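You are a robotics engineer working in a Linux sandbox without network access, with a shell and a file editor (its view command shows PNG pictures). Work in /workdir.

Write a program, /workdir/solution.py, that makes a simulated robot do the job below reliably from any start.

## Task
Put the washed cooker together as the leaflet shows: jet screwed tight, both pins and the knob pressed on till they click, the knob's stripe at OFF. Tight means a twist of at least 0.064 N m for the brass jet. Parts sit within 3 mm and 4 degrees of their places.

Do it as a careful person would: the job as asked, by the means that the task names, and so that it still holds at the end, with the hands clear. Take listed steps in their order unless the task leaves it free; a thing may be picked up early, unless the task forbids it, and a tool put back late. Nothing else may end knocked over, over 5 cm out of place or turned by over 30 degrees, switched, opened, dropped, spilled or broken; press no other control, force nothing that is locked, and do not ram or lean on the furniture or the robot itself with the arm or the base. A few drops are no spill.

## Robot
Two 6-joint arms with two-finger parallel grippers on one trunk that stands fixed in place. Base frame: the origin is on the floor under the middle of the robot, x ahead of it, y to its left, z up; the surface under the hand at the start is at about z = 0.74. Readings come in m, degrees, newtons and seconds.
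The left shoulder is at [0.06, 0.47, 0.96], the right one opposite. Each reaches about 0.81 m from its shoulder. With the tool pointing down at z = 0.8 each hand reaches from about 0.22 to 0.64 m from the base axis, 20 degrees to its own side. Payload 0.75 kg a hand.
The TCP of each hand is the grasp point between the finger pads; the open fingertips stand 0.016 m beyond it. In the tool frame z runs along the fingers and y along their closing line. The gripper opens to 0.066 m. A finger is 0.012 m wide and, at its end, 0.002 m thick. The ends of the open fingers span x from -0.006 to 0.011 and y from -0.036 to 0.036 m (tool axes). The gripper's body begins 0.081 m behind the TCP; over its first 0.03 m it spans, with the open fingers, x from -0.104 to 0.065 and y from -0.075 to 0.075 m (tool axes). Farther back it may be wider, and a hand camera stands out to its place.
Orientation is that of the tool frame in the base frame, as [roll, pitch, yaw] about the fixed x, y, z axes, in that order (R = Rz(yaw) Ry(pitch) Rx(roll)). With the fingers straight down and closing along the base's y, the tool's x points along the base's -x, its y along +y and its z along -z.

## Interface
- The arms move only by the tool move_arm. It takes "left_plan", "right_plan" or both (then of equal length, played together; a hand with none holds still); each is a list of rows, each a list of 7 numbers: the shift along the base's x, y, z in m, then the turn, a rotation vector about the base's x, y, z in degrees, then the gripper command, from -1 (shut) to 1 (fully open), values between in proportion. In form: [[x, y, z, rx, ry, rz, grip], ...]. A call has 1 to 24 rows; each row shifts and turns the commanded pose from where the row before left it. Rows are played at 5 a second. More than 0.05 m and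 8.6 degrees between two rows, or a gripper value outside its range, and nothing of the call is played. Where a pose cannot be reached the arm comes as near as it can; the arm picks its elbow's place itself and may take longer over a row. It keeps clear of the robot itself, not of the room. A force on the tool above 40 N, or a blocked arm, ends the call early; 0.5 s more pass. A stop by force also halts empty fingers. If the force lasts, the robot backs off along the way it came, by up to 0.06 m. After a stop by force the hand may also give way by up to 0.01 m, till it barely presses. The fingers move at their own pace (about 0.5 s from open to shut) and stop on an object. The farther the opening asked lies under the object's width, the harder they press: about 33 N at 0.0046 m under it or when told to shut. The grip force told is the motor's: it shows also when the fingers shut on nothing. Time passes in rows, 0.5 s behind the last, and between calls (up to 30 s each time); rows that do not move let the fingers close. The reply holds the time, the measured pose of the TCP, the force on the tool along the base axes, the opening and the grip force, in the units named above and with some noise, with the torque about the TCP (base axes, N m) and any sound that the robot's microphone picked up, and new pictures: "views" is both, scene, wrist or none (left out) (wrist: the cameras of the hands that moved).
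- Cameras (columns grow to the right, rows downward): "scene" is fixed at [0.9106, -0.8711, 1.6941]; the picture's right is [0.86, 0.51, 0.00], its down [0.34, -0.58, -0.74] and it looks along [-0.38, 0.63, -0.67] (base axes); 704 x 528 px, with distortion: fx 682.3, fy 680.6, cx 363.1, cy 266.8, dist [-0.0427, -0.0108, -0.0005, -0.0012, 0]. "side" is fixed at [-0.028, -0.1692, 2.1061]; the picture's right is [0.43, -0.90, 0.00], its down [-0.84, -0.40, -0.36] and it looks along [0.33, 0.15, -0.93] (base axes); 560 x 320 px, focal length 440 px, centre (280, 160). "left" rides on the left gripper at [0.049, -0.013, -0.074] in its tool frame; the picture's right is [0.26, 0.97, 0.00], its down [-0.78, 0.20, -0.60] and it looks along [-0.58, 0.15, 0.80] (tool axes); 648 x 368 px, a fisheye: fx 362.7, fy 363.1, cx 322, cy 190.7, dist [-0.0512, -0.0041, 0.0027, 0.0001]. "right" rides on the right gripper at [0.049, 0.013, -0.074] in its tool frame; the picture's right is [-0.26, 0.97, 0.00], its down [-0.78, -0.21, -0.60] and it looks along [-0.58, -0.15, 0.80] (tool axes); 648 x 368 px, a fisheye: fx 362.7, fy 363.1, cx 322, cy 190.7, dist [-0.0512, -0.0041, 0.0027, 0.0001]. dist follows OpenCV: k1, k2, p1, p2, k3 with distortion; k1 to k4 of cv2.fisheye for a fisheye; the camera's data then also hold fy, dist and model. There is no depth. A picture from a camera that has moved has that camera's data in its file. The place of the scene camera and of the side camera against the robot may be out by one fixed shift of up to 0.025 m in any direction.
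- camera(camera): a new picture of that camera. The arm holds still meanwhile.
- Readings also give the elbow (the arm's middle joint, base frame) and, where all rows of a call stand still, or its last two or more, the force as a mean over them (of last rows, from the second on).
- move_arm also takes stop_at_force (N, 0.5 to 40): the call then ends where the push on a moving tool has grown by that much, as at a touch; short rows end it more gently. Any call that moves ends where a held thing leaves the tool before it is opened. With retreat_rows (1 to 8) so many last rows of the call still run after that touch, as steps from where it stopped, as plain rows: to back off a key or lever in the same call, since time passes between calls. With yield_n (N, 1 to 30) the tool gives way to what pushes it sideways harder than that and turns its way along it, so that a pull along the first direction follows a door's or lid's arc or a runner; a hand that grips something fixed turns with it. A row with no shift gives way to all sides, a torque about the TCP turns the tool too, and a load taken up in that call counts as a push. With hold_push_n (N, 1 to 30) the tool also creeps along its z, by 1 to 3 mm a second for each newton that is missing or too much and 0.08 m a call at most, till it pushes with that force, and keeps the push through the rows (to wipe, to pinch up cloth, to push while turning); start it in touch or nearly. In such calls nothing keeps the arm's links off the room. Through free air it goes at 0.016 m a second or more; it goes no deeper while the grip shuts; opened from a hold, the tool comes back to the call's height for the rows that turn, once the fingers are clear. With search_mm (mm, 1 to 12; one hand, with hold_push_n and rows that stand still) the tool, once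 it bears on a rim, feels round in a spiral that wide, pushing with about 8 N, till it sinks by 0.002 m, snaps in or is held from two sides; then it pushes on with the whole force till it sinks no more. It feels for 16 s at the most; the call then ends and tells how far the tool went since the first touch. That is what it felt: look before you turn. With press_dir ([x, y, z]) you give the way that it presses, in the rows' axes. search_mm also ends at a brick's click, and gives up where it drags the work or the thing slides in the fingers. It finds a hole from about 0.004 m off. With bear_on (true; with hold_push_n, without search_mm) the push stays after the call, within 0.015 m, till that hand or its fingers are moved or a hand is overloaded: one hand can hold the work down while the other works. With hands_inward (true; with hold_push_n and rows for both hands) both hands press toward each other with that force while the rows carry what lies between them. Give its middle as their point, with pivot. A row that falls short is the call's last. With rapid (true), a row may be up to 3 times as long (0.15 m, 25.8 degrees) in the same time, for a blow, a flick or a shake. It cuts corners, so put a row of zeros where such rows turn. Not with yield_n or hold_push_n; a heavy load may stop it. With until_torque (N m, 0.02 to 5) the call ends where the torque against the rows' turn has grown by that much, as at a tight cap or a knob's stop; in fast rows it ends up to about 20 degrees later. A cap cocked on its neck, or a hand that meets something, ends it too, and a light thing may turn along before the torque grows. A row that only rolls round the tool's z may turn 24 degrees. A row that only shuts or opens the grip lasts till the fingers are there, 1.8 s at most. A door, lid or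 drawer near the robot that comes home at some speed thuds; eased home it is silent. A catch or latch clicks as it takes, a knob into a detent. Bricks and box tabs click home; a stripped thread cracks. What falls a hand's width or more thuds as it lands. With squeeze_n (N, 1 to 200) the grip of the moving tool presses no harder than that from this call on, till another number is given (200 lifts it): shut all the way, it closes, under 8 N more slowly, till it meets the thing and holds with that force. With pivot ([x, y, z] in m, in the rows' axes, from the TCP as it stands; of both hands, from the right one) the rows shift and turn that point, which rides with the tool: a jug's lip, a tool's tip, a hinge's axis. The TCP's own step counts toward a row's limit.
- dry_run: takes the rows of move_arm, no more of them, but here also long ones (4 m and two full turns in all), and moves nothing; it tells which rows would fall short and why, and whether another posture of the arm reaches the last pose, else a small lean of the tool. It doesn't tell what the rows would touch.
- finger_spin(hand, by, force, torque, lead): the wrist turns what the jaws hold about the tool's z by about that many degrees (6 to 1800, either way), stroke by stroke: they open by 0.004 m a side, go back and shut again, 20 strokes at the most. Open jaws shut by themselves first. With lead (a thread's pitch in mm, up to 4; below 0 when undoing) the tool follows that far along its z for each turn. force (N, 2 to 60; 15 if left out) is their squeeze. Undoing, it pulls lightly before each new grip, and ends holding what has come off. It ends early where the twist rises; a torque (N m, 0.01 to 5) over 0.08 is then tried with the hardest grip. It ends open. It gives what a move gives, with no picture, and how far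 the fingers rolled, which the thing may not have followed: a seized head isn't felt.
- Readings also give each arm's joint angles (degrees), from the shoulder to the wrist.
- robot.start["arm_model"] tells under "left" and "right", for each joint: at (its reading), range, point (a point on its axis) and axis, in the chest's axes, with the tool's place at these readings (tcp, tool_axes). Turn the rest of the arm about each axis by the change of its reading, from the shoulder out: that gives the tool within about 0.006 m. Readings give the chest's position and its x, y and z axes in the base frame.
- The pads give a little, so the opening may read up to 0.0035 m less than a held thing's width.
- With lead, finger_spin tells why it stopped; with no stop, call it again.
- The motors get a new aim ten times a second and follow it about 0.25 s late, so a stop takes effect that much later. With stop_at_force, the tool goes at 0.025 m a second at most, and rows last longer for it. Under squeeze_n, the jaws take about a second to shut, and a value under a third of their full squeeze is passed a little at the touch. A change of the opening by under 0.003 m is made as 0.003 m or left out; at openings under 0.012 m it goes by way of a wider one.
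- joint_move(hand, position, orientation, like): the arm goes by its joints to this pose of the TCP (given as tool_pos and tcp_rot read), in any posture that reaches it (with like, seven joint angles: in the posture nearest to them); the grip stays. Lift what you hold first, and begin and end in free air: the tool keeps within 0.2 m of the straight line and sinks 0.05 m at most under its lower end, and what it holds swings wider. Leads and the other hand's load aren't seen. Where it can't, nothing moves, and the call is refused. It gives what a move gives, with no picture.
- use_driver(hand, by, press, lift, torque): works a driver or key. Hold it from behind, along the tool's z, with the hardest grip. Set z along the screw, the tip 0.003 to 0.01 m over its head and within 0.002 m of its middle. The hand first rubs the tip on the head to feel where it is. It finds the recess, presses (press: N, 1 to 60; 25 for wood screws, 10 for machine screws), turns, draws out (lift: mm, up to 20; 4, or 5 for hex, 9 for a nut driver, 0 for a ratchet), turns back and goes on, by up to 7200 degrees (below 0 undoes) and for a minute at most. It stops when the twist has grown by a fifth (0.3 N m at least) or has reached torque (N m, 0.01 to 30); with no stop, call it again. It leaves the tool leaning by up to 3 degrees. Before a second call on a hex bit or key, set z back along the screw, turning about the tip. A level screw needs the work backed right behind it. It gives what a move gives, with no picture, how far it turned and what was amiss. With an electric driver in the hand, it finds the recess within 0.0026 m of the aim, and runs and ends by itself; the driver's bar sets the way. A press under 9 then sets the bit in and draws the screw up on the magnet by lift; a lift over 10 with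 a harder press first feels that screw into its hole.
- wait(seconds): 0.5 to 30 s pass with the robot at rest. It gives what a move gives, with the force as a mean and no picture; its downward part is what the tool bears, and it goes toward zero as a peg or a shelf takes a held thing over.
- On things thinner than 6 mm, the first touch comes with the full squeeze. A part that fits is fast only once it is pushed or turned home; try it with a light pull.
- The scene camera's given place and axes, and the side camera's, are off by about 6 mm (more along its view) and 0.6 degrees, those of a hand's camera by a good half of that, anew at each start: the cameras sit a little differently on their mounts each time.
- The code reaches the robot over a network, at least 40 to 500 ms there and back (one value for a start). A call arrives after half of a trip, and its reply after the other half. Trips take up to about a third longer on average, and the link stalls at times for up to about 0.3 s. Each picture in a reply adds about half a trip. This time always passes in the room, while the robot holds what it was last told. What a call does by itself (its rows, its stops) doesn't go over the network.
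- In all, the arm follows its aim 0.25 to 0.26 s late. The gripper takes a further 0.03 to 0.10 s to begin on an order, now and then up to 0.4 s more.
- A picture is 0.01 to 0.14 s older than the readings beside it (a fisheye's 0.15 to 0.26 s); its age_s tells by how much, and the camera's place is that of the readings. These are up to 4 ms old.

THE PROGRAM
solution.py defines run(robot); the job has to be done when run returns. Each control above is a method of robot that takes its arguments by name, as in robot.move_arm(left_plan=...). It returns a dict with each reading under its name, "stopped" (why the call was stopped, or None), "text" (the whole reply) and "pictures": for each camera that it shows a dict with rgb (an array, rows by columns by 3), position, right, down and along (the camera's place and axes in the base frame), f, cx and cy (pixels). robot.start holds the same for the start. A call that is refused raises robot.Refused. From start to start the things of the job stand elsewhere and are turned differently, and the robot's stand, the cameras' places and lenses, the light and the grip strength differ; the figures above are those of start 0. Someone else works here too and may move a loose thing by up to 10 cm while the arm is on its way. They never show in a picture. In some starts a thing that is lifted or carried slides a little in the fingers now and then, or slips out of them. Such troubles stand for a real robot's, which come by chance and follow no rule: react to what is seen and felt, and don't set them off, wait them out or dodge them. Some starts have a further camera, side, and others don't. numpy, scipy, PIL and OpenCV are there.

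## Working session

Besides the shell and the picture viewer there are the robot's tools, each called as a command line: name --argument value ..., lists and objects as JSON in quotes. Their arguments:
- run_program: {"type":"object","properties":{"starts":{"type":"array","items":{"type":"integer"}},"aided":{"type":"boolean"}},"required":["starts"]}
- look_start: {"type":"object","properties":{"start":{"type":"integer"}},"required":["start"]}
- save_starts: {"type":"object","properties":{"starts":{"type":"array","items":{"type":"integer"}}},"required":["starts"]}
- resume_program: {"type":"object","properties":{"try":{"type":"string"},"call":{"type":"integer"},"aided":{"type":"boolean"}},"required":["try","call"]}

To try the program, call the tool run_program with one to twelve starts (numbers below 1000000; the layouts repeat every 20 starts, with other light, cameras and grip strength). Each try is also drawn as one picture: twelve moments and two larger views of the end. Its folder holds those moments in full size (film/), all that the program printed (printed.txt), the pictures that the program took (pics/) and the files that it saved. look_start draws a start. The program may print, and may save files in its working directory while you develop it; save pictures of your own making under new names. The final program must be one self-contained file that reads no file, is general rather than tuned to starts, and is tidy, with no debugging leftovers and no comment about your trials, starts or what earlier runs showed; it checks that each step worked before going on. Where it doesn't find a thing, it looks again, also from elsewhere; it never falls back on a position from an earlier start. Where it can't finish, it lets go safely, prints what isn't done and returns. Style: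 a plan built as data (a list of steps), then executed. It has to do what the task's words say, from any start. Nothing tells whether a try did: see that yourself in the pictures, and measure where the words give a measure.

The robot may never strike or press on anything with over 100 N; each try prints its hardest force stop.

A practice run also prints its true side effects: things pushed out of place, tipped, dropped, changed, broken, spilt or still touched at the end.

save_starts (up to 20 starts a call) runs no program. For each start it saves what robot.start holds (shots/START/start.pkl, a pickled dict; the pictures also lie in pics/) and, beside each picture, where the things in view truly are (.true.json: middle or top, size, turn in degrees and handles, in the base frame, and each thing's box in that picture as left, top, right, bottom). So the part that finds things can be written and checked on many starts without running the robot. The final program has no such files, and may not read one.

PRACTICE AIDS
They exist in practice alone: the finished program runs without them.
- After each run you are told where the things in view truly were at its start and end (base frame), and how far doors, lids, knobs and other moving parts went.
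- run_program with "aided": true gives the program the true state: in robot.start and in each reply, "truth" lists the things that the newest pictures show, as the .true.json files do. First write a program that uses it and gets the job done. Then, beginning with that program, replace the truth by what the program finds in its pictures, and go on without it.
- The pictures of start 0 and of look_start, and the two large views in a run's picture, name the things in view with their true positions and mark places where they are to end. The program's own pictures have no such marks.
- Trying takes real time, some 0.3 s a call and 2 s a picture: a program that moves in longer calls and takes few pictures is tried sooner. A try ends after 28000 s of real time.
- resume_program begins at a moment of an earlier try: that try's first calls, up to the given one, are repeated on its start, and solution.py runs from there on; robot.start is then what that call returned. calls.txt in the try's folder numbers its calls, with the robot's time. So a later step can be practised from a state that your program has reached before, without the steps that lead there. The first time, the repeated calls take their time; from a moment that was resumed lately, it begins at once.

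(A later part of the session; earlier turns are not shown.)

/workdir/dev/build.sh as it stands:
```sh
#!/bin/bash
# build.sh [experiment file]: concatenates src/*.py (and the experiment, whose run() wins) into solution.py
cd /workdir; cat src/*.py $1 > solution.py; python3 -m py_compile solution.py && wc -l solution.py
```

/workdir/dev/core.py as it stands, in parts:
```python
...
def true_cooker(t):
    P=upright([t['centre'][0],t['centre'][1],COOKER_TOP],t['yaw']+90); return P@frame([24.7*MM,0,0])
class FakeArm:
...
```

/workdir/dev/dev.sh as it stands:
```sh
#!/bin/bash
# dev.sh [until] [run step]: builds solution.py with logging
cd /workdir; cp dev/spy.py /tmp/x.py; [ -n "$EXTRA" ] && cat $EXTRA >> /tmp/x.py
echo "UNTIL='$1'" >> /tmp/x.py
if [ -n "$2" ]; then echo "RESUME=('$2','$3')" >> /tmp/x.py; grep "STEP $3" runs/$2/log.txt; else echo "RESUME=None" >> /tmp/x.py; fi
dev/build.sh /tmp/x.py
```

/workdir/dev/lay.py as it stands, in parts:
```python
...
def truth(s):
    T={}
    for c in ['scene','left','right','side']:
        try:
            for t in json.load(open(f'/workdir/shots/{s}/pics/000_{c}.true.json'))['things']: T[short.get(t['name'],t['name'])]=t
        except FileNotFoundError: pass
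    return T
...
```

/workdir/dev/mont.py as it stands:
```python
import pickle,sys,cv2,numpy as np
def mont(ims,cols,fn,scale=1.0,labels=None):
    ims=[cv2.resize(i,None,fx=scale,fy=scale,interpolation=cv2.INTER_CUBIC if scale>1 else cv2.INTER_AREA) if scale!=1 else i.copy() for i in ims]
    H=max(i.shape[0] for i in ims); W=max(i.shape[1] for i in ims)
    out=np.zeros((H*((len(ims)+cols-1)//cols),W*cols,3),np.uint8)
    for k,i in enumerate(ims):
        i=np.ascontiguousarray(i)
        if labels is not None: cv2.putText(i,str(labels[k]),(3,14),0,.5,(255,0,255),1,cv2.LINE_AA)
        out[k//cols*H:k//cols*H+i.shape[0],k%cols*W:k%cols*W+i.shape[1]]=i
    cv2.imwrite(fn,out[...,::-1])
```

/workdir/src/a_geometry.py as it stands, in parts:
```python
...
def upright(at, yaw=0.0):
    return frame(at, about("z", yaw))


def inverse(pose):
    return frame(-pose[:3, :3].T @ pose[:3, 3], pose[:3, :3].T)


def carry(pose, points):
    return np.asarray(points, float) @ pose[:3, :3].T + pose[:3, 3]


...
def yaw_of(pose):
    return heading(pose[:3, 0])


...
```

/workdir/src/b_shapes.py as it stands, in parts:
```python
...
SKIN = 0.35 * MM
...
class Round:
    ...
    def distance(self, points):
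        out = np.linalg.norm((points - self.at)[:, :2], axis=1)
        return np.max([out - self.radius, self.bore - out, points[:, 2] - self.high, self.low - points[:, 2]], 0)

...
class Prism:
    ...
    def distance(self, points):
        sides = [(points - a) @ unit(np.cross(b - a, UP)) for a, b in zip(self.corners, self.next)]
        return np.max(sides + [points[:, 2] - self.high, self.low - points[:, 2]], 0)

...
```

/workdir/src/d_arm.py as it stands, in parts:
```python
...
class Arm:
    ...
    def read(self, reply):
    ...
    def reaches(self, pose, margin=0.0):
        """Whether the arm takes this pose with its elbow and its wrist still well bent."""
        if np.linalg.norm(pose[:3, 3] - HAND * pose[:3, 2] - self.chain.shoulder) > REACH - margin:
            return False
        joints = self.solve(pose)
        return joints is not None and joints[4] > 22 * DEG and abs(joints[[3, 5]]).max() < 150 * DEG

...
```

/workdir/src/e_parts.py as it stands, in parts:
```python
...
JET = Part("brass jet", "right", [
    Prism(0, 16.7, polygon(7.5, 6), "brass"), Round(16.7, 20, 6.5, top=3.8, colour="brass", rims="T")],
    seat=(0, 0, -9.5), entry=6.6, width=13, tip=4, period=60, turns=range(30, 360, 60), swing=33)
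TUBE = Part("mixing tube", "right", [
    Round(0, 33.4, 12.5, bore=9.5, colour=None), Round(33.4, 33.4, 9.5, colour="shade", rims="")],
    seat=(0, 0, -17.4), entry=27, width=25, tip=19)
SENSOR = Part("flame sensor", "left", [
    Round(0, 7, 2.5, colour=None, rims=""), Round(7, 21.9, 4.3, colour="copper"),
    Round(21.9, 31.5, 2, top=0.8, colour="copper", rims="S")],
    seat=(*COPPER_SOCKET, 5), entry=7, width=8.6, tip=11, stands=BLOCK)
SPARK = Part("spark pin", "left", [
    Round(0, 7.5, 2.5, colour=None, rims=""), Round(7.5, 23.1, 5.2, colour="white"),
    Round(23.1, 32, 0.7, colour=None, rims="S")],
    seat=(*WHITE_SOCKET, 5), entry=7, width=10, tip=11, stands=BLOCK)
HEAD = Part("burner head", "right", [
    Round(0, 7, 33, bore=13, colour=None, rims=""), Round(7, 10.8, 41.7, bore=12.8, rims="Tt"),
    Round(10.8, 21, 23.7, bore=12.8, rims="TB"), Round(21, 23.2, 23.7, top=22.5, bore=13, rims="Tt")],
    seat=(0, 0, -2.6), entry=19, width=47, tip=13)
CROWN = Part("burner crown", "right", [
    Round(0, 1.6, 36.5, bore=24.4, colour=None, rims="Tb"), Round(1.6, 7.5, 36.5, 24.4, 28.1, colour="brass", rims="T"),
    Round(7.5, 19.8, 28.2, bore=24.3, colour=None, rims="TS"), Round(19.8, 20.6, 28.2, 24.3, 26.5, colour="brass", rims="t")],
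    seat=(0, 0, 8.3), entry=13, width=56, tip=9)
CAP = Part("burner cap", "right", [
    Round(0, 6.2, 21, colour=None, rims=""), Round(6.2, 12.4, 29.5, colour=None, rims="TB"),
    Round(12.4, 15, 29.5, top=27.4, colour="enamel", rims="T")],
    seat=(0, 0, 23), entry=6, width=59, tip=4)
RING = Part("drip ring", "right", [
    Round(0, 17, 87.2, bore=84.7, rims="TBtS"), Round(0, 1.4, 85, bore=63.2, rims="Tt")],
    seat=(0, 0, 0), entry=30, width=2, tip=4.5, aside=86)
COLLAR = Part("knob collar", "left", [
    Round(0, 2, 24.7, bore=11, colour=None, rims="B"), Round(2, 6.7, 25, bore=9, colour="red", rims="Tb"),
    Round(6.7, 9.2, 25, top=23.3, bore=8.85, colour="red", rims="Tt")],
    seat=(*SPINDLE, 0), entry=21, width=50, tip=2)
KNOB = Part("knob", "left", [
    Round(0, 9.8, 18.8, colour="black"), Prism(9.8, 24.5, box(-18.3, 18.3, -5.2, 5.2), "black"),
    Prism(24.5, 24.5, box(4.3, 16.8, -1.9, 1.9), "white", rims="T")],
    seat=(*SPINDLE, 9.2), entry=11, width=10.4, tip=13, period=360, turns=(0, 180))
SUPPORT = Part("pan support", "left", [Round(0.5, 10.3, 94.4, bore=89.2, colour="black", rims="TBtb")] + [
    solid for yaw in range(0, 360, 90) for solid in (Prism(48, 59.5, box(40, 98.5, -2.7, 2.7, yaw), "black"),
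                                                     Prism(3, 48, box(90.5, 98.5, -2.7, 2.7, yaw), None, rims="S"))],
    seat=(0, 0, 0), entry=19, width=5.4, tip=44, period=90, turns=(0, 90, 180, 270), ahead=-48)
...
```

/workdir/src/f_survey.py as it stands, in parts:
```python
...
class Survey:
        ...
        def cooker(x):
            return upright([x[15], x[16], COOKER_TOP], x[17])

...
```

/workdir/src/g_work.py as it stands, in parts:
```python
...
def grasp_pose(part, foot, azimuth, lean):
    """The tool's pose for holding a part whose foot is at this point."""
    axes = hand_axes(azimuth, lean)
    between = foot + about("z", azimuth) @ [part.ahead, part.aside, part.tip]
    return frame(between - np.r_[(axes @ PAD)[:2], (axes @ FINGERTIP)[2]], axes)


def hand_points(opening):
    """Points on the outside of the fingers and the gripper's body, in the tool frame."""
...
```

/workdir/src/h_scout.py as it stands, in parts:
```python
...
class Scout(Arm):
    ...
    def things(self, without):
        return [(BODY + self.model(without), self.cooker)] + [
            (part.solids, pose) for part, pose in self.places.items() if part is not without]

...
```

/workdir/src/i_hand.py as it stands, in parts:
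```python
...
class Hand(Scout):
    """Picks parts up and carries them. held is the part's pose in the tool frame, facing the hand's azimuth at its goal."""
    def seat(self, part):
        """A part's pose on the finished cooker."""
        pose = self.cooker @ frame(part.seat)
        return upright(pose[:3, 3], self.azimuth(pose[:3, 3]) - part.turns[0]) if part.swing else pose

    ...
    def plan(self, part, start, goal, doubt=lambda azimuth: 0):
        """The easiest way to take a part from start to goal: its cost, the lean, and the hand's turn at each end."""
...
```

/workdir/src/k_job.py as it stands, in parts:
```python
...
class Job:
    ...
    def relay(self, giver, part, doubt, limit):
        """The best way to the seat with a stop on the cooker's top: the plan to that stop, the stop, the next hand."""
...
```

```bash
cd /workdir/dev && cat > plan0.py <<'E'
from core import *
import time
NAME={'jet':JET,'tube':TUBE,'sensor':SENSOR,'spark':SPARK,'head':HEAD,'crown':CROWN,'cap':CAP,'ring':RING,'collar':COLLAR,'knob':KNOB,'supp':SUPPORT}
def fake(s):
    T=truth(s); job=Job.__new__(Job); job.fitted={}; job.hands={}
    for side in ('left','right'):
        h=job.hands[side]=Hand.__new__(Hand); h.__dict__.update(FakeArm(side,s).__dict__); h.fitted=job.fitted; h.cooker=true_cooker(T['body']); h.part=None
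        h.places={p:upright([*T[n]['centre'][:2],T[n]['foot_top_z'][0]],T[n]['yaw']+90) for n,p in NAME.items() if p.side==side and n in T}
    return job
if __name__=='__main__':
  for s in eval(sys.argv[1]):
    job=fake(s); o=f'{s:2d}'; t=time.time()
    for n,p in NAME.items():
        h=job.hands[p.side]
        if p not in h.places: o+=f' | {n} ?'; job.fitted[p]=p.seat; continue
        if len(sys.argv)>2 and n not in sys.argv[2:]: job.fitted[p]=p.seat; del h.places[p]; continue
        c,lean,a,b=h.plan(p,h.places[p],h.seat(p))
        o+=f' | {n} '+('NONE' if lean is None else f'{lean}+{c-lean:.0f}')
        if p in(COLLAR,KNOB) and c>30:
            r=job.relay(h,p,lambda a:0,c)
            if r: o+=f' via {(r[1][:2,3]*1e3).astype(int)} {r[2].side[0]} {r[0][1]},{r[2].plan(p,r[2].cooker@r[1],r[2].seat(p))[1]}'
        job.fitted[p]=p.seat; del h.places[p]
    print(o,f'{time.time()-t:.0f}s',flush=True)
E
python3 plan0.py [0,10]; python3 - <<'E'
from plan0 import *
job=fake(10); h=job.hands['right']; p=JET; G=h.seat(p); 
for lean in (0,15,30,36,42):
  for more in (-33,0,33):
    g=grasp_pose(p,G[:3,3],yaw_of(G)+30+more,lean); P=carry(g,hand_points(p.opening))
    d=[(round(s.distance(carry(inverse(po),P)).min()*1e3,1),k) for so,po in h.things(p) for k,s in enumerate(so)]
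    print(lean,more,h.reaches(g),sorted(d)[:4])
E
```

```text
 0 | jet NONE | tube 30+21 | sensor 18+12 | spark 3+4 | head 30+9 | crown 30+7 | cap 30+16 | ring 18+19 | collar 12+24 | knob NONE via [-135    0] r 0,9 | supp 12+9 24s
10 | jet NONE | tube 15+20 | sensor 3+6 | spark 0+4 | head 15+9 | crown 15+8 | cap 15+17 | ring 0+20 | collar 6+31 | knob 9+22 | supp 0+9 30s
0 -33 False [(np.float64(0.1), 7), (np.float64(6.2), 6), (np.float64(10.5), 4), (np.float64(11.3), 1)]
0 0 False [(np.float64(0.1), 7), (np.float64(6.2), 6), (np.float64(10.5), 4), (np.float64(11.3), 1)]
0 33 False [(np.float64(0.1), 7), (np.float64(6.2), 6), (np.float64(10.5), 4), (np.float64(11.3), 1)]
15 -33 True [(np.float64(0.0), 7), (np.float64(5.9), 6), (np.float64(9.6), 4), (np.float64(9.7), 3)]
15 0 True [(np.float64(0.0), 7), (np.float64(5.9), 6), (np.float64(9.6), 4), (np.float64(9.7), 3)]
15 33 True [(np.float64(0.0), 7), (np.float64(5.9), 6), (np.float64(9.6), 4), (np.float64(9.7), 3)]
30 -33 True [(np.float64(0.7), 7), (np.float64(5.9), 6), (np.float64(7.3), 3), (np.float64(7.4), 4)]
30 0 True [(np.float64(0.7), 7), (np.float64(5.9), 6), (np.float64(7.3), 3), (np.float64(7.4), 4)]
30 33 True [(np.float64(0.7), 7), (np.float64(5.9), 6), (np.float64(7.3), 3), (np.float64(7.4), 4)]
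36 -33 True [(np.float64(0.2), 7), (np.float64(5.9), 4), (np.float64(5.9), 6), (np.float64(6.9), 3)]
36 0 True [(np.float64(0.2), 7), (np.float64(5.9), 4), (np.float64(5.9), 6), (np.float64(6.9), 3)]
36 33 True [(np.float64(0.2), 7), (np.float64(5.9), 4), (np.float64(5.9), 6), (np.float64(6.9), 3)]
42 -33 True [(np.float64(0.1), 7), (np.float64(5.5), 3), (np.float64(5.6), 4), (np.float64(5.9), 6)]
42 0 False [(np.float64(0.1), 7), (np.float64(5.5), 3), (np.float64(5.6), 4), (np.float64(5.9), 6)]
42 33 True [(np.float64(0.1), 7), (np.float64(4.9), 15), (np.float64(5.1), 14), (np.float64(5.5), 3)]
```

```bash
cd /workdir && cat > dev/ed.py <<'E'
def sub(fn,a,b,cnt=1):
    fn=fn if fn.startswith('/') else __import__('glob').glob('/workdir/src/'+fn+'*')[0]
    s=open(fn).read(); assert a in s,(fn,a); open(fn,'w').write(s.replace(a,b,cnt))
E
cd dev; python3 - <<'E'
from ed import sub
sub('b_','''    """The stretch (0 to 1) of each sight line that runs between two heights."""
''','''    """The stretch (0 to 1) of each sight line that runs between two heights."""
    if high - low < 2 * SKIN:
        return np.zeros((2, len(points)))
''')
sub('g_','''        solid.distance(carry(inverse(pose), points)).min() for solids, pose in things for solid in solids])''',
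'''        solid.distance(carry(inverse(pose), points)).min()
        for solids, pose in things for solid in solids if solid.high > solid.low])''')
sub('k_','''part in (COLLAR, KNOB) and plan[0] > 30 and''','''part in (COLLAR, KNOB) and plan[0] > 45 and''')
E
sed -i 's/c>30/c>45/' plan0.py; (python3 plan0.py "range(0,20,2)" > /tmp/p0.txt &  python3 plan0.py "range(1,20,2)" > /tmp/p1.txt; wait); sort -n /tmp/p0.txt /tmp/p1.txt
```

```text
 0 | jet 36+13 | tube 30+2 | sensor 18+12 | spark 3+4 | head 30+9 | crown 30+7 | cap 30+16 | ring 18+19 | collar 12+24 | knob NONE via [-135    0] r 0,9 | supp 12+9 12s
 1 | jet 33+12 | tube 27+1 | sensor 18+12 | spark 3+4 | head 27+9 | crown 27+8 | cap 27+15 | ring 12+21 | collar 15+27 | knob NONE via [-135    0] r 0,6 | supp 15+11 11s
 2 | jet 0+9 | tube 0+0 | sensor 24+14 | spark 6+5 | head 0+4 | crown 0+1 | cap 0+9 | ring 0+15 | collar 24+26 | knob NONE via [-135    0] r 0,0 | supp 15+7 19s
 3 | jet 9+10 | tube 9+1 | sensor 24+14 | spark 6+4 | head 9+4 | crown 9+7 | cap 9+13 | ring 0+19 | collar 24+26 | knob NONE via [-135   60] r 0,0 | supp 18+11 19s
 4 | jet 30+12 | tube 27+1 | sensor 18+12 | spark 3+4 | head 27+9 | crown 27+8 | cap 27+15 | ring 9+23 | collar 15+25 | knob NONE via [-135    0] r 0,3 | supp 12+9 12s
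 5 | jet 27+13 | tube 33+3 | sensor 33+13 | spark 15+6 | head 24+10 | crown 24+9 | cap 24+17 | ring 0+25 | collar 27+25 | knob NONE via [-135    0] r 12,0 | supp 36+11 18s
 6 | jet 18+11 | tube 18+1 | sensor 24+14 | spark 6+4 | head 18+11 | crown 18+9 | cap 18+17 | ring 3+19 | collar 21+27 | knob NONE via [-135    0] r 0,0 | supp 18+10 21s
 7 | jet 9+10 | tube 9+1 | sensor 18+14 | spark 3+3 | head 9+4 | crown 9+7 | cap 9+11 | ring 0+20 | collar 15+28 | knob NONE via [-135    0] r 0,0 | supp 12+10 12s
 8 | jet 12+10 | tube 12+1 | sensor 24+14 | spark 9+4 | head 12+6 | crown 12+7 | cap 12+16 | ring 0+21 | collar 21+27 | knob NONE via [-135    0] r 0,0 | supp 21+12 21s
 9 | jet 6+9 | tube 6+0 | sensor 21+15 | spark 3+4 | head 6+5 | crown 6+8 | cap 6+13 | ring 0+19 | collar 18+28 | knob NONE via [-135    0] r 0,0 | supp 15+10 20s
10 | jet 15+13 | tube 15+1 | sensor 3+6 | spark 0+4 | head 15+9 | crown 15+8 | cap 15+17 | ring 0+20 | collar 6+31 | knob 9+22 | supp 0+9 4s
11 | jet 21+12 | tube 18+1 | sensor 9+6 | spark 0+4 | head 18+9 | crown 18+9 | cap 18+17 | ring 0+22 | collar 3+19 | knob 6+21 | supp 0+9 4s
12 | jet 39+13 | tube 33+6 | sensor 6+6 | spark 0+5 | head 33+9 | crown 33+5 | cap 33+16 | ring 21+19 | collar 0+19 | knob 0+11 | supp 0+10 3s
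13 | jet 9+10 | tube 9+1 | sensor 39+13 | spark 24+10 | head 9+5 | crown 9+2 | cap 9+10 | ring 0+21 | collar 39+26 via [-135   60] r 3,0 | knob NONE via [-135   60] r 0,0 | supp 45+9 20s
14 | jet 15+10 | tube 15+1 | sensor 27+14 | spark 9+5 | head 15+10 | crown 15+10 | cap 15+17 | ring 0+22 | collar 24+27 | knob NONE via [-135    0] r 0,0 | supp 21+9 19s
15 | jet 24+12 | tube 21+1 | sensor 9+7 | spark 0+4 | head 21+10 | crown 21+9 | cap 21+16 | ring 0+25 | collar 6+23 | knob NONE via [-135    0] r 0,0 | supp 0+9 13s
16 | jet 21+12 | tube 18+1 | sensor 9+10 | spark 0+4 | head 18+9 | crown 18+9 | cap 21+17 | ring 0+22 | collar 9+29 | knob NONE via [-135    0] r 0,0 | supp 3+9 13s
17 | jet 15+10 | tube 15+1 | sensor 27+15 | spark 9+5 | head 15+10 | crown 15+8 | cap 15+16 | ring 0+23 | collar 27+26 | knob NONE via [-135   60] r 0,3 | supp 21+10 19s
18 | jet 30+13 | tube 27+3 | sensor 21+14 | spark 6+5 | head 27+10 | crown 27+8 | cap 27+16 | ring 12+21 | collar NONE via [-80 105] r 3,18 | knob NONE via [ 70 105] r 0,30 | supp 0+9 13s
19 | jet 33+12 | tube 27+1 | sensor 12+7 | spark 0+5 | head 27+9 | crown 27+8 | cap 30+15 | ring 15+17 | collar 9+21 | knob NONE via [-135    0] r 0,6 | supp 9+8 12s
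```

```bash
cd /workdir && dev/dev.sh
```

```text
1616 solution.py
```

run_program --starts '[0,10]' --aided true

```text
start 0: the program ran to its end; ended at 1688 s after 947 calls; force stops 0; side effects: none; picture: runs/031_start0/film.png
truly, at the start (base frame, m): spare cooker body middle [0.495, 0.034, 0.785], turned -93.0 degrees; mixing tube middle [0.63, -0.381, 0.761], turned -91.0 degrees; burner head middle [0.415, -0.189, 0.755], turned -91.0 degrees; brass burner crown middle [0.414, -0.291, 0.754], turned -91.0 degrees; burner cap middle [0.466, -0.377, 0.751], turned -91.0 degrees; drip ring middle [0.584, -0.241, 0.753], turned -91.0 degrees; spare pan support middle [0.573, 0.329, 0.774], turned -89.0 degrees; knob collar middle [0.4, 0.415, 0.748], turned -89.0 degrees; brass jet middle [0.551, -0.38, 0.754], turned 89.0 degrees; spare cooker knob middle [0.378, 0.347, 0.756], turned -121.0 degrees; spark pin middle [0.402, 0.232, 0.765], turned 91.0 degrees; flame sensor middle [0.401, 0.272, 0.765], turned 91.0 degrees; pin block middle [0.402, 0.252, 0.75], turned -89.0 degrees; pan support tray middle [0.519, 0.329, 0.747], turned -89.0 degrees; burner tray middle [0.522, -0.277, 0.747], turned -91.0 degrees
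truly, at the end (base frame, m): spare cooker body middle [0.495, 0.035, 0.785], turned -93.0 degrees; mixing tube middle [0.519, 0.033, 0.809], turned -65.0 degrees; burner head middle [0.519, 0.033, 0.818], turned -116.0 degrees; brass burner crown middle [0.52, 0.033, 0.828], turned -43.0 degrees; burner cap middle [0.52, 0.033, 0.84], turned -125.0 degrees; drip ring middle [0.519, 0.033, 0.819], turned -61.0 degrees; spare pan support middle [0.521, 0.033, 0.84], turned -93.0 degrees; knob collar middle [0.385, -0.048, 0.815], turned -106.0 degrees; spare cooker knob middle [0.385, -0.048, 0.832], turned -98.0 degrees; spark pin middle [0.485, 0.072, 0.831], turned 95.0 degrees; flame sensor middle [0.481, -0.002, 0.831], turned 86.0 degrees; pin block middle [0.403, 0.252, 0.75], turned -91.0 degrees; pan support tray middle [0.519, 0.328, 0.747], turned -89.0 degrees; burner tray middle [0.522, -0.277, 0.747], turned -91.0 degrees
burner crown: the burner crown does not go down
burner crown: the burner crown does not go down
burner cap: stopped in row 11 (right hand): the held thing left the tool; the commanded pose is now the measured one
burner cap: the fingers met something beside the burner cap
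knob: the knob does not click
knob: the knob does not click
The cooker is put together.

start 10: the program ran to its end; ended at 845 s after 491 calls; force stops 0; side effects: none; picture: runs/031_start10/film.png
truly, at the start (base frame, m): spare cooker body middle [0.408, 0.028, 0.785], turned -88.0 degrees; mixing tube middle [0.527, -0.388, 0.761], turned -90.0 degrees; burner head middle [0.31, -0.199, 0.755], turned -90.0 degrees; brass burner crown middle [0.31, -0.301, 0.754], turned -90.0 degrees; burner cap middle [0.362, -0.386, 0.751], turned -90.0 degrees; drip ring middle [0.48, -0.249, 0.753], turned -90.0 degrees; spare pan support middle [0.472, 0.335, 0.774], turned -89.0 degrees; knob collar middle [0.298, 0.421, 0.748], turned -89.0 degrees; brass jet middle [0.447, -0.388, 0.754], turned 90.0 degrees; spare cooker knob middle [0.276, 0.34, 0.756], turned 160.0 degrees; spark pin middle [0.301, 0.238, 0.765], turned 91.0 degrees; flame sensor middle [0.301, 0.278, 0.765], turned 91.0 degrees; pin block middle [0.301, 0.258, 0.75], turned -89.0 degrees; pan support tray middle [0.418, 0.335, 0.747], turned -89.0 degrees; burner tray middle [0.418, -0.285, 0.747], turned -90.0 degrees; cooker leaflet middle [0.715, 0.11, 0.873], turned -87.0 degrees
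truly, at the end (base frame, m): spare cooker body middle [0.39, 0.002, 0.786], turned -96.0 degrees; mixing tube middle [0.527, -0.388, 0.761], turned -90.0 degrees; burner head middle [0.31, -0.199, 0.755], turned -90.0 degrees; brass burner crown middle [0.31, -0.301, 0.754], turned -90.0 degrees; burner cap middle [0.362, -0.386, 0.751], turned -90.0 degrees; drip ring middle [0.48, -0.249, 0.753], turned -90.0 degrees; spare pan support middle [0.472, 0.335, 0.774], turned -89.0 degrees; knob collar middle [0.298, 0.421, 0.748], turned -89.0 degrees; brass jet middle [0.415, 0.0, 0.811], turned 83.0 degrees; spare cooker knob middle [0.276, 0.34, 0.756], turned 160.0 degrees; spark pin middle [0.301, 0.238, 0.765], turned 91.0 degrees; flame sensor middle [0.301, 0.278, 0.765], turned 91.0 degrees; pan support tray middle [0.418, 0.335, 0.747], turned -89.0 degrees; pin block middle [0.301, 0.258, 0.75], turned -89.0 degrees; cooker leaflet middle [0.715, 0.11, 0.873], turned -87.0 degrees; burner tray middle [0.418, -0.285, 0.747], turned -90.0 degrees
brass jet: the jet does not get tight
brass jet: the right arm cannot reach [0.4 0.  0.9]
brass jet: the right arm cannot reach [0.4 0.  0.9]
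brass jet: the right arm cannot reach [0.4 0.  0.9]
Stopped: stopped in row 4 (right hand): the held thing left the tool; the commanded pose is now the measured one.
self.move(self.raised(self.aim), self.raised(pose), pose, linger=1)
    ~~~~~~~~~^^^^^^^^^^^^^^^^^^^^^^^^^^^^^^^^^^^^^^^^^^^^^^^^^^^^^^^^^^
  File "solution.py", line 634, in move
    route = self.route(poses, step)
  File "solution.py", line 620, in route
    raise Setback(f"the {self.side} arm cannot reach {np.round(pose[:3, 3], 3)}")
<run_path>.Setback: the right arm cannot reach [0.4 0.  0.8]
```

```bash
cd /workdir; sed -n '/STEP jet/,/STEP head/p' runs/031_start0/log.txt | cut -c1-190
```

```text
[89] STEP jet 148s
[92]   found right [ 559.9 -366.2  744.6] T-err [ 0.5 -1.5  0.6] yaw 0 Ttilt 0 looks 1
[92]   pick lean 39 azimuth -30 radial 12 facing 48 radial 48
[98]   settle 5 [ 0.4 -0.7 -0.2  0.   0.  -0.1]
[105]   sink [-0.2 -1.5 -0.7  0.1  0.1 -0.2] F [-5.8, -3.4, 3.1] 114/0.78 195/0.81
[112]   held [ 0.2 -0.2 -0.5  0.1 -0.  -0.6] 68/0.70 1 open 13.9 T-err [-0.8 -0.1  2.5] yaw -0 Ttilt 0
[115]   held [0.1 0.  0.  0.2 0.2 0.2] 62/0.64 1 open 13.7 T-err [-0.4 -0.7  0.1] yaw -0 Ttilt 0
[115]   see_cooker True [-0.4 -0.5  0.   0.   0.   0. ] 267/0.71
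[118]   settle 3 [ 0.   0.5  0.7 -0.2 -0.1  0.2]
[119]   dab at [0.  0.  6.6] -> [ 0.2 -0.1 -3.6] T-seat [0.3 0.3 3. ] yaw -99 Ttilt 0
[128]   twist 10 False [14.1 14.1 14.1 14.  14.  14.  14. ] T [-8 10  8  6  9  6 13] turned -74.0 T-seat [0.3 0.3 3. ] yaw 154 Ttilt 0
[136]   twist 10 False [13.9 14.  14.  14.  14.  14.  14. ] T [12  9  7  5  7  5 13] turned -61.0 T-seat [0.3 0.3 3. ] yaw 93 Ttilt 0
[144]   twist 10 False [14. 14. 14. 14. 14. 14. 14.] T [-2  9  7  1  9 10 14] turned -59.0 T-seat [0.3 0.3 2. ] yaw 34 Ttilt 0
[152]   twist 10 False [13.9 14.  14.  14.  14.  14.  14. ] T [ 9 13  5 10  7 10 10] turned -61.0 T-seat [0.3 0.3 2. ] yaw -27 Ttilt 0
[160]   twist 10 False [14.  14.1 14.  14.  14.  14.  14. ] T [15  6  7 -2  9 12  8] turned -60.0 T-seat [0.3 0.3 2. ] yaw -87 Ttilt 0
[168]   twist 10 False [14. 14. 14. 14. 14. 14. 14.] T [10  9  7 -1  9  6 12] turned -60.0 T-seat [0.3 0.3 2. ] yaw -147 Ttilt 0
[176]   twist 10 False [14.  14.  14.  14.1 14.  14.  14.1] T [-10   8  12   3  10  11  13] turned -59.0 T-seat [0.3 0.3 2. ] yaw 154 Ttilt 0
[184]   twist 10 False [13.9 14.  14.  14.  14.  14.  14. ] T [12  7 11  3  8  7 11] turned -62.0 T-seat [0.3 0.3 2. ] yaw 92 Ttilt 0
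[192]   twist 10 False [14. 14. 14. 14. 14. 14. 14.] T [ 9  9  6  5 12  9 13] turned -60.0 T-seat [0.3 0.3 1. ] yaw 32 Ttilt 0
[200]   twist 10 False [13.9 14.  13.9 13.9 13.9 13.9 13.9] T [-1  9  8  5  6 10 11] turned -59.0 T-seat [0.3 0.3 1. ] yaw -27 Ttilt 0
[208]   twist 10 False [13.9 14.1 14.  14.  14.  14.  14. ] T [ 5 11  8 -1  6 10 12] turned -59.0 T-seat [0.3 0.3 1. ] yaw -86 Ttilt 0
[216]   twist 10 False [13.9 13.9 13.9 13.7 12.7 12.6 12.5] T [-2 11  7  2  8 10 11] turned -46.0 T-seat [0.3 0.3 1. ] yaw -132 Ttilt 0
[224]   twist 10 False [13.4 13.4 13.4 13.4 13.3 12.3 12.3] T [ 1 11  9  4  0  5  6] turned -62.0 T-seat [0.3 0.3 1. ] yaw 166 Ttilt 0
[232]   twist 10 False [13.9 13.9 13.9 13.9 13.9 13.9 13.9] T [-5 12  9  6  5 11  8] turned -70.0 T-seat [0.3 0.3 1. ] yaw 96 Ttilt 0
[240]   twist 10 False [13.9 13.9 13.9 13.9 13.9 13.9 13.9] T [ 6  9  8  6  4  6 10] turned -63.0 T-seat [0.3 0.3 0. ] yaw 33 Ttilt 0
[248]   twist 10 False [13.9 14.1 14.  13.9 13.9 13.9 13.9] T [ 0  9 10  6 10  9 11] turned -58.0 T-seat [0.3 0.3 0. ] yaw -25 Ttilt 0
[256]   twist 10 False [13.9 13.9 13.9 13.9 13.9 13.9 13.9] T [ 4 12  8  4  3 11 21] turned -58.0 T-seat [0.3 0.3 0. ] yaw -83 Ttilt 0
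[262]   twist 10 True [13.6 13.6 12.6 13.  13.7] T [ 6 10 10 11 14] turned -9.0 T-seat [0.3 0.3 0. ] yaw -92 Ttilt 0
[272]   twist 22 True [13.7 13.4 13.2 12.5 12.  12.  12.3 12.7 13.3] T [-2 11 12  0  9 16 24 21 20] turned -7.0 T-seat [0.3 0.3 0. ] yaw -99 Ttilt 0
[272]   before let go [-0.5 -0.1  5.4] push 0.0 T-seat [0.3 0.3 0. ] yaw -99 Ttilt 0
[275]   let go T-seat [0.3 0.3 0. ] yaw -99 Ttilt 0
[281]   inspect [ 0.3 -0.1  0.3] [-0.4 -1.  -0.8] 135/0.71 cooker 299/0.71 288/0. | T-seat [0.3 0.3 0. ] yaw -99 Ttilt 0
[281] STEP tube 615s
[284]   found right [ 640.6 -365.4  744.4] T-err [ 1.2 -1.3  0.4] Ttilt 0 looks 1
[284]   pick lean 33 azimuth 24 radial 10 facing 46 radial 48
[287]   settle 2 [-0.6 -0.  -0.   0.1  0.1 -0.1]
[293]   sink [ 0.6 -1.6 -0.1 -0.2  0.  -0. ] F [-9.9, -1.8, 2.3] 137/0.67 197/0.57
[300]   held [-0.6 -0.3 -0.  -0.1  1.   0.2] 129/0.76 1 open 23.5 T-err [ 0.4 -0.3  2.9] Ttilt 0
[303]   held [ 0.2 -0.2 -0.2  0.1  0.5 -0.3] 115/0.67 1 open 23.5 T-err [ 0.7  0.2 -0.5] Ttilt 0
[303]   see_cooker True [ 0.2  0.5  0.   0.   0.  -0. ] 243/0.69
[305]   settle 2 [-0.1 -0.4 -1.  -0.1  0.3 -0.1]
[313]   sink [ 1.3  0.5  0.8  0.3 -0.2 -0.2] F [-1.0, 0.4, 3.4] T-seat [0.3 0.3 0.9] yaw 28 Ttilt 1
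[313]   before let go [ 1.4 -0.6  0.8] push 0.0 T-seat [0.3 0.3 0.9] yaw 28 Ttilt 1
[316]   let go T-seat [ 0.3  1.3 -0.1] yaw 28 Ttilt 0
[322]   inspect [-0.1  0.5  0.2] [-0.2 -0.2  0. ] 251/0.79 cooker 265/0.72 249/0. | T-seat [ 0.3  1.3 -0.1] yaw 28 Ttilt 0
[322] STEP sensor 688s
[326]   find_cooker left [-0.1  0.2  0.   0.   0.   0.1]
[329]   found left [400.1 258.1 748.6] T-err [ 1.2 -0.1 -0.4] Ttilt 0 looks 1
[329]   pick lean 18 azimuth -60 radial -32 facing -53 radial -50
[332]   settle 2 [-0.2 -0.  -1.1  0.  -0.3  0.1]
[340]   sink [ 0.3 -0.4  0.3  0.  -0.5 -0.3] F [-2.2, 0.7, 3.8] 56/0.80 94/0.78
[347]   held [-1.   0.1 -0.2 -0.2 -0.   0.2] 21/0.72 1 open 7.6 T-err [ 0.5 -0.3  0.5] Ttilt 0
[350]   held [-0.1  0.1  0.2  0.   0.  -0. ] 19/0.65 1 open 7.6 T-err [ 0.1 -0.   0.6] Ttilt 1
[350]   see_cooker True [ 0.8  0.1  0.   0.   0.  -0. ] 344/0.67
[354]   settle 4 [ 0.2  0.7 -0.3 -0.1 -0.  -0.1]
[356]   dab at [-15.3   2.3  -1.4] -> [0.4 0.6 1.8] T-seat [-8.5 12.9 -0.5] yaw 179 Ttilt 6
[358]   dab at [0. 0. 7.] -> [-0.6  0.2 -3.4] T-seat [-0.9  2.3  4.5] yaw 178 Ttilt 7
[360]   dab at [ 0.2 -0.1  7. ] -> [ 0.9  0.2 -1.8] T-seat [0.2 0.3 6.5] yaw 178 Ttilt 1
[362]   dab at [-0.2 -0.1  7. ] -> [ 2.2 -0.  -1.6] T-seat [0.2 0.3 6.5] yaw 178 Ttilt 2
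[364]   dab at [-0.5 -0.1  7. ] -> [ 0.7  0.1 -2.5] T-seat [-0.8  1.3  5.5] yaw 178 Ttilt 3
[367]    HEARD snap
[367]   before let go [ 0.3  0.  -0.8] push -9.0 T-seat [-0.8  1.3 -0.5] yaw 178 Ttilt 4
[370]   let go T-seat [-0.8  1.3 -0.5] yaw 178 Ttilt 4
[376]   inspect [-0.1  0.3  1.8] [-2.4 -2.7  0. ] 73/0.64 cooker 333/0.66 312/0. | T-seat [-0.8  1.3 -0.5] yaw 178 Ttilt 4
[376] STEP spark 810s
[379]   found left [399.1 218.6 748.7] T-err [-0.2  0.2 -0.3] Ttilt 0 looks 1
[379]   pick lean 6 azimuth -36 radial -37 facing -41 radial -45
[383]   settle 3 [ 0.2 -0.5 -0.5  0.  -0.  -0.1]
[391]   sink [ 0.1  0.5  1.   0.   0.  -0.3] F [-3.8, 4.1, 3.4] 62/0.82 102/0.79
[398]   held [-0.5 -0.1 -0.8  0.   0.2 -0. ] 18/0.51 6/0.21 3/0.14 28 open 9.0 T-err [-2.3  0.8  1.9] Ttilt 1
[401]   held [-0.4 -0.1  0.5  0.2 -0.  -0.1] 18/0.50 7/0.33 6/0.22 28 open 9.0 T-err [-1.4  0.3  1.1] Ttilt 1
[401]   see_cooker True [-0.6  0.4  0.   0.   0.  -0.1] 164/0.62
[405]   settle 4 [-0.7 -0.5  0.  -0.1 -0.4  0.1]
[407]   dab at [  1.3 -15.4  -1.4] -> [0.4 0.6 0.6] T-seat [ -8.  -12.   -0.5] yaw -172 Ttilt 1
[409]   dab at [0. 0. 7.] -> [ 0.6 -0.2 -1.7] T-seat [ 0.4 -0.6  5.5] yaw -172 Ttilt 2
[411]   dab at [-0.2  0.5  7. ] -> [-0.1 -0.8 -2.2] T-seat [0.3 0.4 6.5] yaw -172 Ttilt 1
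[413]   dab at [-0.2  0.8  7. ] -> [ 0.4 -1.1 -2.4] T-seat [0.3 0.4 6.5] yaw -172 Ttilt 1
[415]   dab at [-0.4  1.1  7. ] -> [ 0.4 -1.3 -2.1] T-seat [0.3 0.4 6.5] yaw -172 Ttilt 1
[417]   dab at [-0.5  1.4  7. ] -> [ 0.8 -1.6 -2.8] T-seat [0.3 0.4 5.5] yaw -172 Ttilt 2
[419]   dab at [-0.7  1.7  7. ] -> [ 1.3 -1.7 -3.2] T-seat [0.3 0.4 5.5] yaw -172 Ttilt 2
[421]   dab at [-1.   1.9  7. ] -> [ 0.9 -2.1 -2.2] T-seat [0.3 0.4 7.5] yaw -172 Ttilt 0
[423]   dab at [-1.1  2.2  7. ] -> [ 0.9 -2.6 -3.3] T-seat [0.3 0.4 6.5] yaw -172 Ttilt 0
[425]   dab at [-1.1  2.6  7. ] -> [ 0.7 -2.7 -2.6] T-seat [0.3 0.4 7.5] yaw -172 Ttilt 0
[429]    HEARD snap
[429]   before let go [-0.5 -0.4 -2.5] push -12.0 T-seat [0.3 0.4 0.5] yaw -172 Ttilt 1
[432]   let go T-seat [0.3 0.4 0.5] yaw -172 Ttilt 1
[438]   inspect [ 0.6 -0.2  0.2] [-0.4 -0.2 -0. ] 80/0.66 cooker 350/0.64 294/0. | T-seat [0.3 0.4 0.5] yaw -172 Ttilt 1
[438] STEP head 986s
```

```bash
cd /workdir && sed -n '/STEP jet/,$p' runs/031_start10/log.txt | cut -c1-190 | head -34
```

```text
[86] STEP jet 147s
[89]   found right [ 452.1 -384.4  743.3] T-err [ 1.  -1.4 -0.7] yaw -1 Ttilt 0 looks 1
[89]   pick lean 15 azimuth -30 radial 12 facing 53 radial 53
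[92]   settle 2 [-0.6  0.1 -1.3 -0.2 -0.3  0. ]
[98]   sink [-0.6 -0.2 -0.6  0.  -0.2 -0.3] F [-3.8, -0.7, 3.1] 113/0.82 158/0.68
[105]   held [-0.8 -0.3  0.6  0.   0.2 -0.2] 64/0.73 1 open 14.0 T-err [-0.4 -1.6  1.5] yaw -0 Ttilt 0
[108]   held [ 0.1  0.  -0.2 -0.   0.1  0.1] 60/0.69 1 open 14.0 T-err [-0.  -0.2  0.5] yaw -0 Ttilt 1
[108]   see_cooker True [ 0.1 -0.2  0.   0.   0.   0.1] 225/0.75
[111]   settle 3 [-0.8 -0.2 -1.3 -0.2 -0.1  0.1]
[112]   dab at [0.  0.  6.6] -> [ 2.8 -0.2 -0.1] T-seat [2.4 2.1 6. ] yaw -98 Ttilt 1
[114]   dab at [0.  0.  6.6] -> [ 2.2 -0.6 -0.9] T-seat [2.4 2.1 4. ] yaw -98 Ttilt 9
[116]   dab at [-0.2 -0.   6.6] -> [ 0.1 -0.4 -6.1] T-seat [0.3 0.1 3. ] yaw 175 Ttilt 0
[125]   twist 10 False [14. 14. 14. 14. 14. 14. 14.] T [ 7 10  6  8  5  7  7] turned -67.0 T-seat [0.3 0.1 3. ] yaw 75 Ttilt 0
[133]   twist 10 False [14. 14. 14. 14. 14. 14. 14.] T [6 5 6 5 7 4 9] turned -66.0 T-seat [0.3 0.1 3. ] yaw 9 Ttilt 0
[141]   twist 10 False [14. 14. 14. 14. 14. 14. 14.] T [-8  8  6  8  7  8  7] turned -66.0 T-seat [0.3 0.1 2. ] yaw -57 Ttilt 0
[149]   twist 10 False [14.  14.2 14.2 14.2 14.  14.  14. ] T [-12   7  10   6   9  10   7] turned -59.0 T-seat [0.3 0.1 2. ] yaw -116 Ttilt 0
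[157]   twist 10 False [14. 14. 14. 14. 14. 14. 14.] T [ 6  8  2  5  9  5 10] turned -63.0 T-seat [0.3 0.1 2. ] yaw -179 Ttilt 0
[165]   twist 10 False [14.2 14.  14.  14.  14.  14.  14. ] T [-10   6  12   6   8   9   4] turned -60.0 T-seat [0.3 0.1 2. ] yaw 121 Ttilt 0
[173]   twist 10 False [14.2 14.  14.  14.  14.  14.  14. ] T [-2 10  6  8  1  8  4] turned -58.0 T-seat [0.3 0.1 2. ] yaw 63 Ttilt 0
[181]   twist 10 False [14. 14. 14. 14. 14. 14. 14.] T [-5 10  6  7  7 11  9] turned -61.0 T-seat [0.3 0.1 2. ] yaw 2 Ttilt 0
[189]   twist 10 False [14.2 14.  14.  14.  14.  14.  14. ] T [3 7 5 8 7 5 9] turned -60.0 T-seat [0.3 0.1 1. ] yaw -58 Ttilt 0
[197]   twist 10 False [14. 14. 14. 14. 14. 14. 14.] T [-11   8   6   4  11   8   5] turned -61.0 T-seat [0.3 0.1 1. ] yaw -119 Ttilt 0
[205]   twist 10 False [14.2 14.  14.  14.2 14.  14.  14. ] T [-7  9  1  7 10 13  7] turned -57.0 T-seat [0.3 0.1 1. ] yaw -176 Ttilt 0
[213]   twist 10 False [14. 14. 14. 14. 14. 14. 14.] T [-12   9   7   8  10   5   8] turned -63.0 T-seat [0.3 0.1 1. ] yaw 121 Ttilt 0
[221]   twist 10 False [14.2 14.  14.  14.  14.  14.  14. ] T [-8  1  6 10  8  7  2] turned -59.0 T-seat [0.3 0.1 1. ] yaw 62 Ttilt 0
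[229]   twist 10 False [14. 14. 14. 14. 14. 14. 14.] T [5 8 8 2 5 8 7] turned -61.0 T-seat [0.3 0.1 1. ] yaw 1 Ttilt 0
[237]   twist 10 False [14.2 14.  14.  14.  14.  14.  14. ] T [-10   6   9   5   9   9   6] turned -59.0 T-seat [0.3 0.1 0. ] yaw -58 Ttilt 0
[245]   twist 10 False [14. 14. 14. 14. 14. 14. 14.] T [-9  5  7 10  6 11 10] turned -60.0 T-seat [0.3 0.1 0. ] yaw -118 Ttilt 0
[253]   twist 10 False [14.2 14.  14.  14.  14.  14.  14. ] T [-4  8  7  3 10 11 16] turned -51.0 T-seat [0.3 0.1 0. ] yaw -169 Ttilt 0
[261]   twist 10 False [14.  14.  14.  14.  14.4 14.  14. ] T [-6 11 10 13  6 11 17] turned -3.0 T-seat [0.3 0.1 0. ] yaw -172 Ttilt 0
[269]   twist 10 False [14.  14.  14.  14.  14.4 14.  14. ] T [-9 13  8 13 10  6 14] turned -1.0 T-seat [0.3 0.1 0. ] yaw -173 Ttilt 0
[277]   twist 10 False [14.  14.  14.  14.  14.4 14.  14. ] T [ 7 12 10 14 11  9  6] turned 0.0 T-seat [0.3 0.1 0. ] yaw -173 Ttilt 0
[285]   twist 10 False [14.  14.  14.  14.  14.4 14.2 14. ] T [-8 12 11  9 10  9 13] turned 0.0 T-seat [0.3 0.1 0. ] yaw -173 Ttilt 0
[293]   twist 10 False [14.  14.  14.  14.  14.4 14.  14. ] T [-6 12  8 14 11  6 16] turned 0.0 T-seat [0.3 0.1 0. ] yaw -173 Ttilt 0
```

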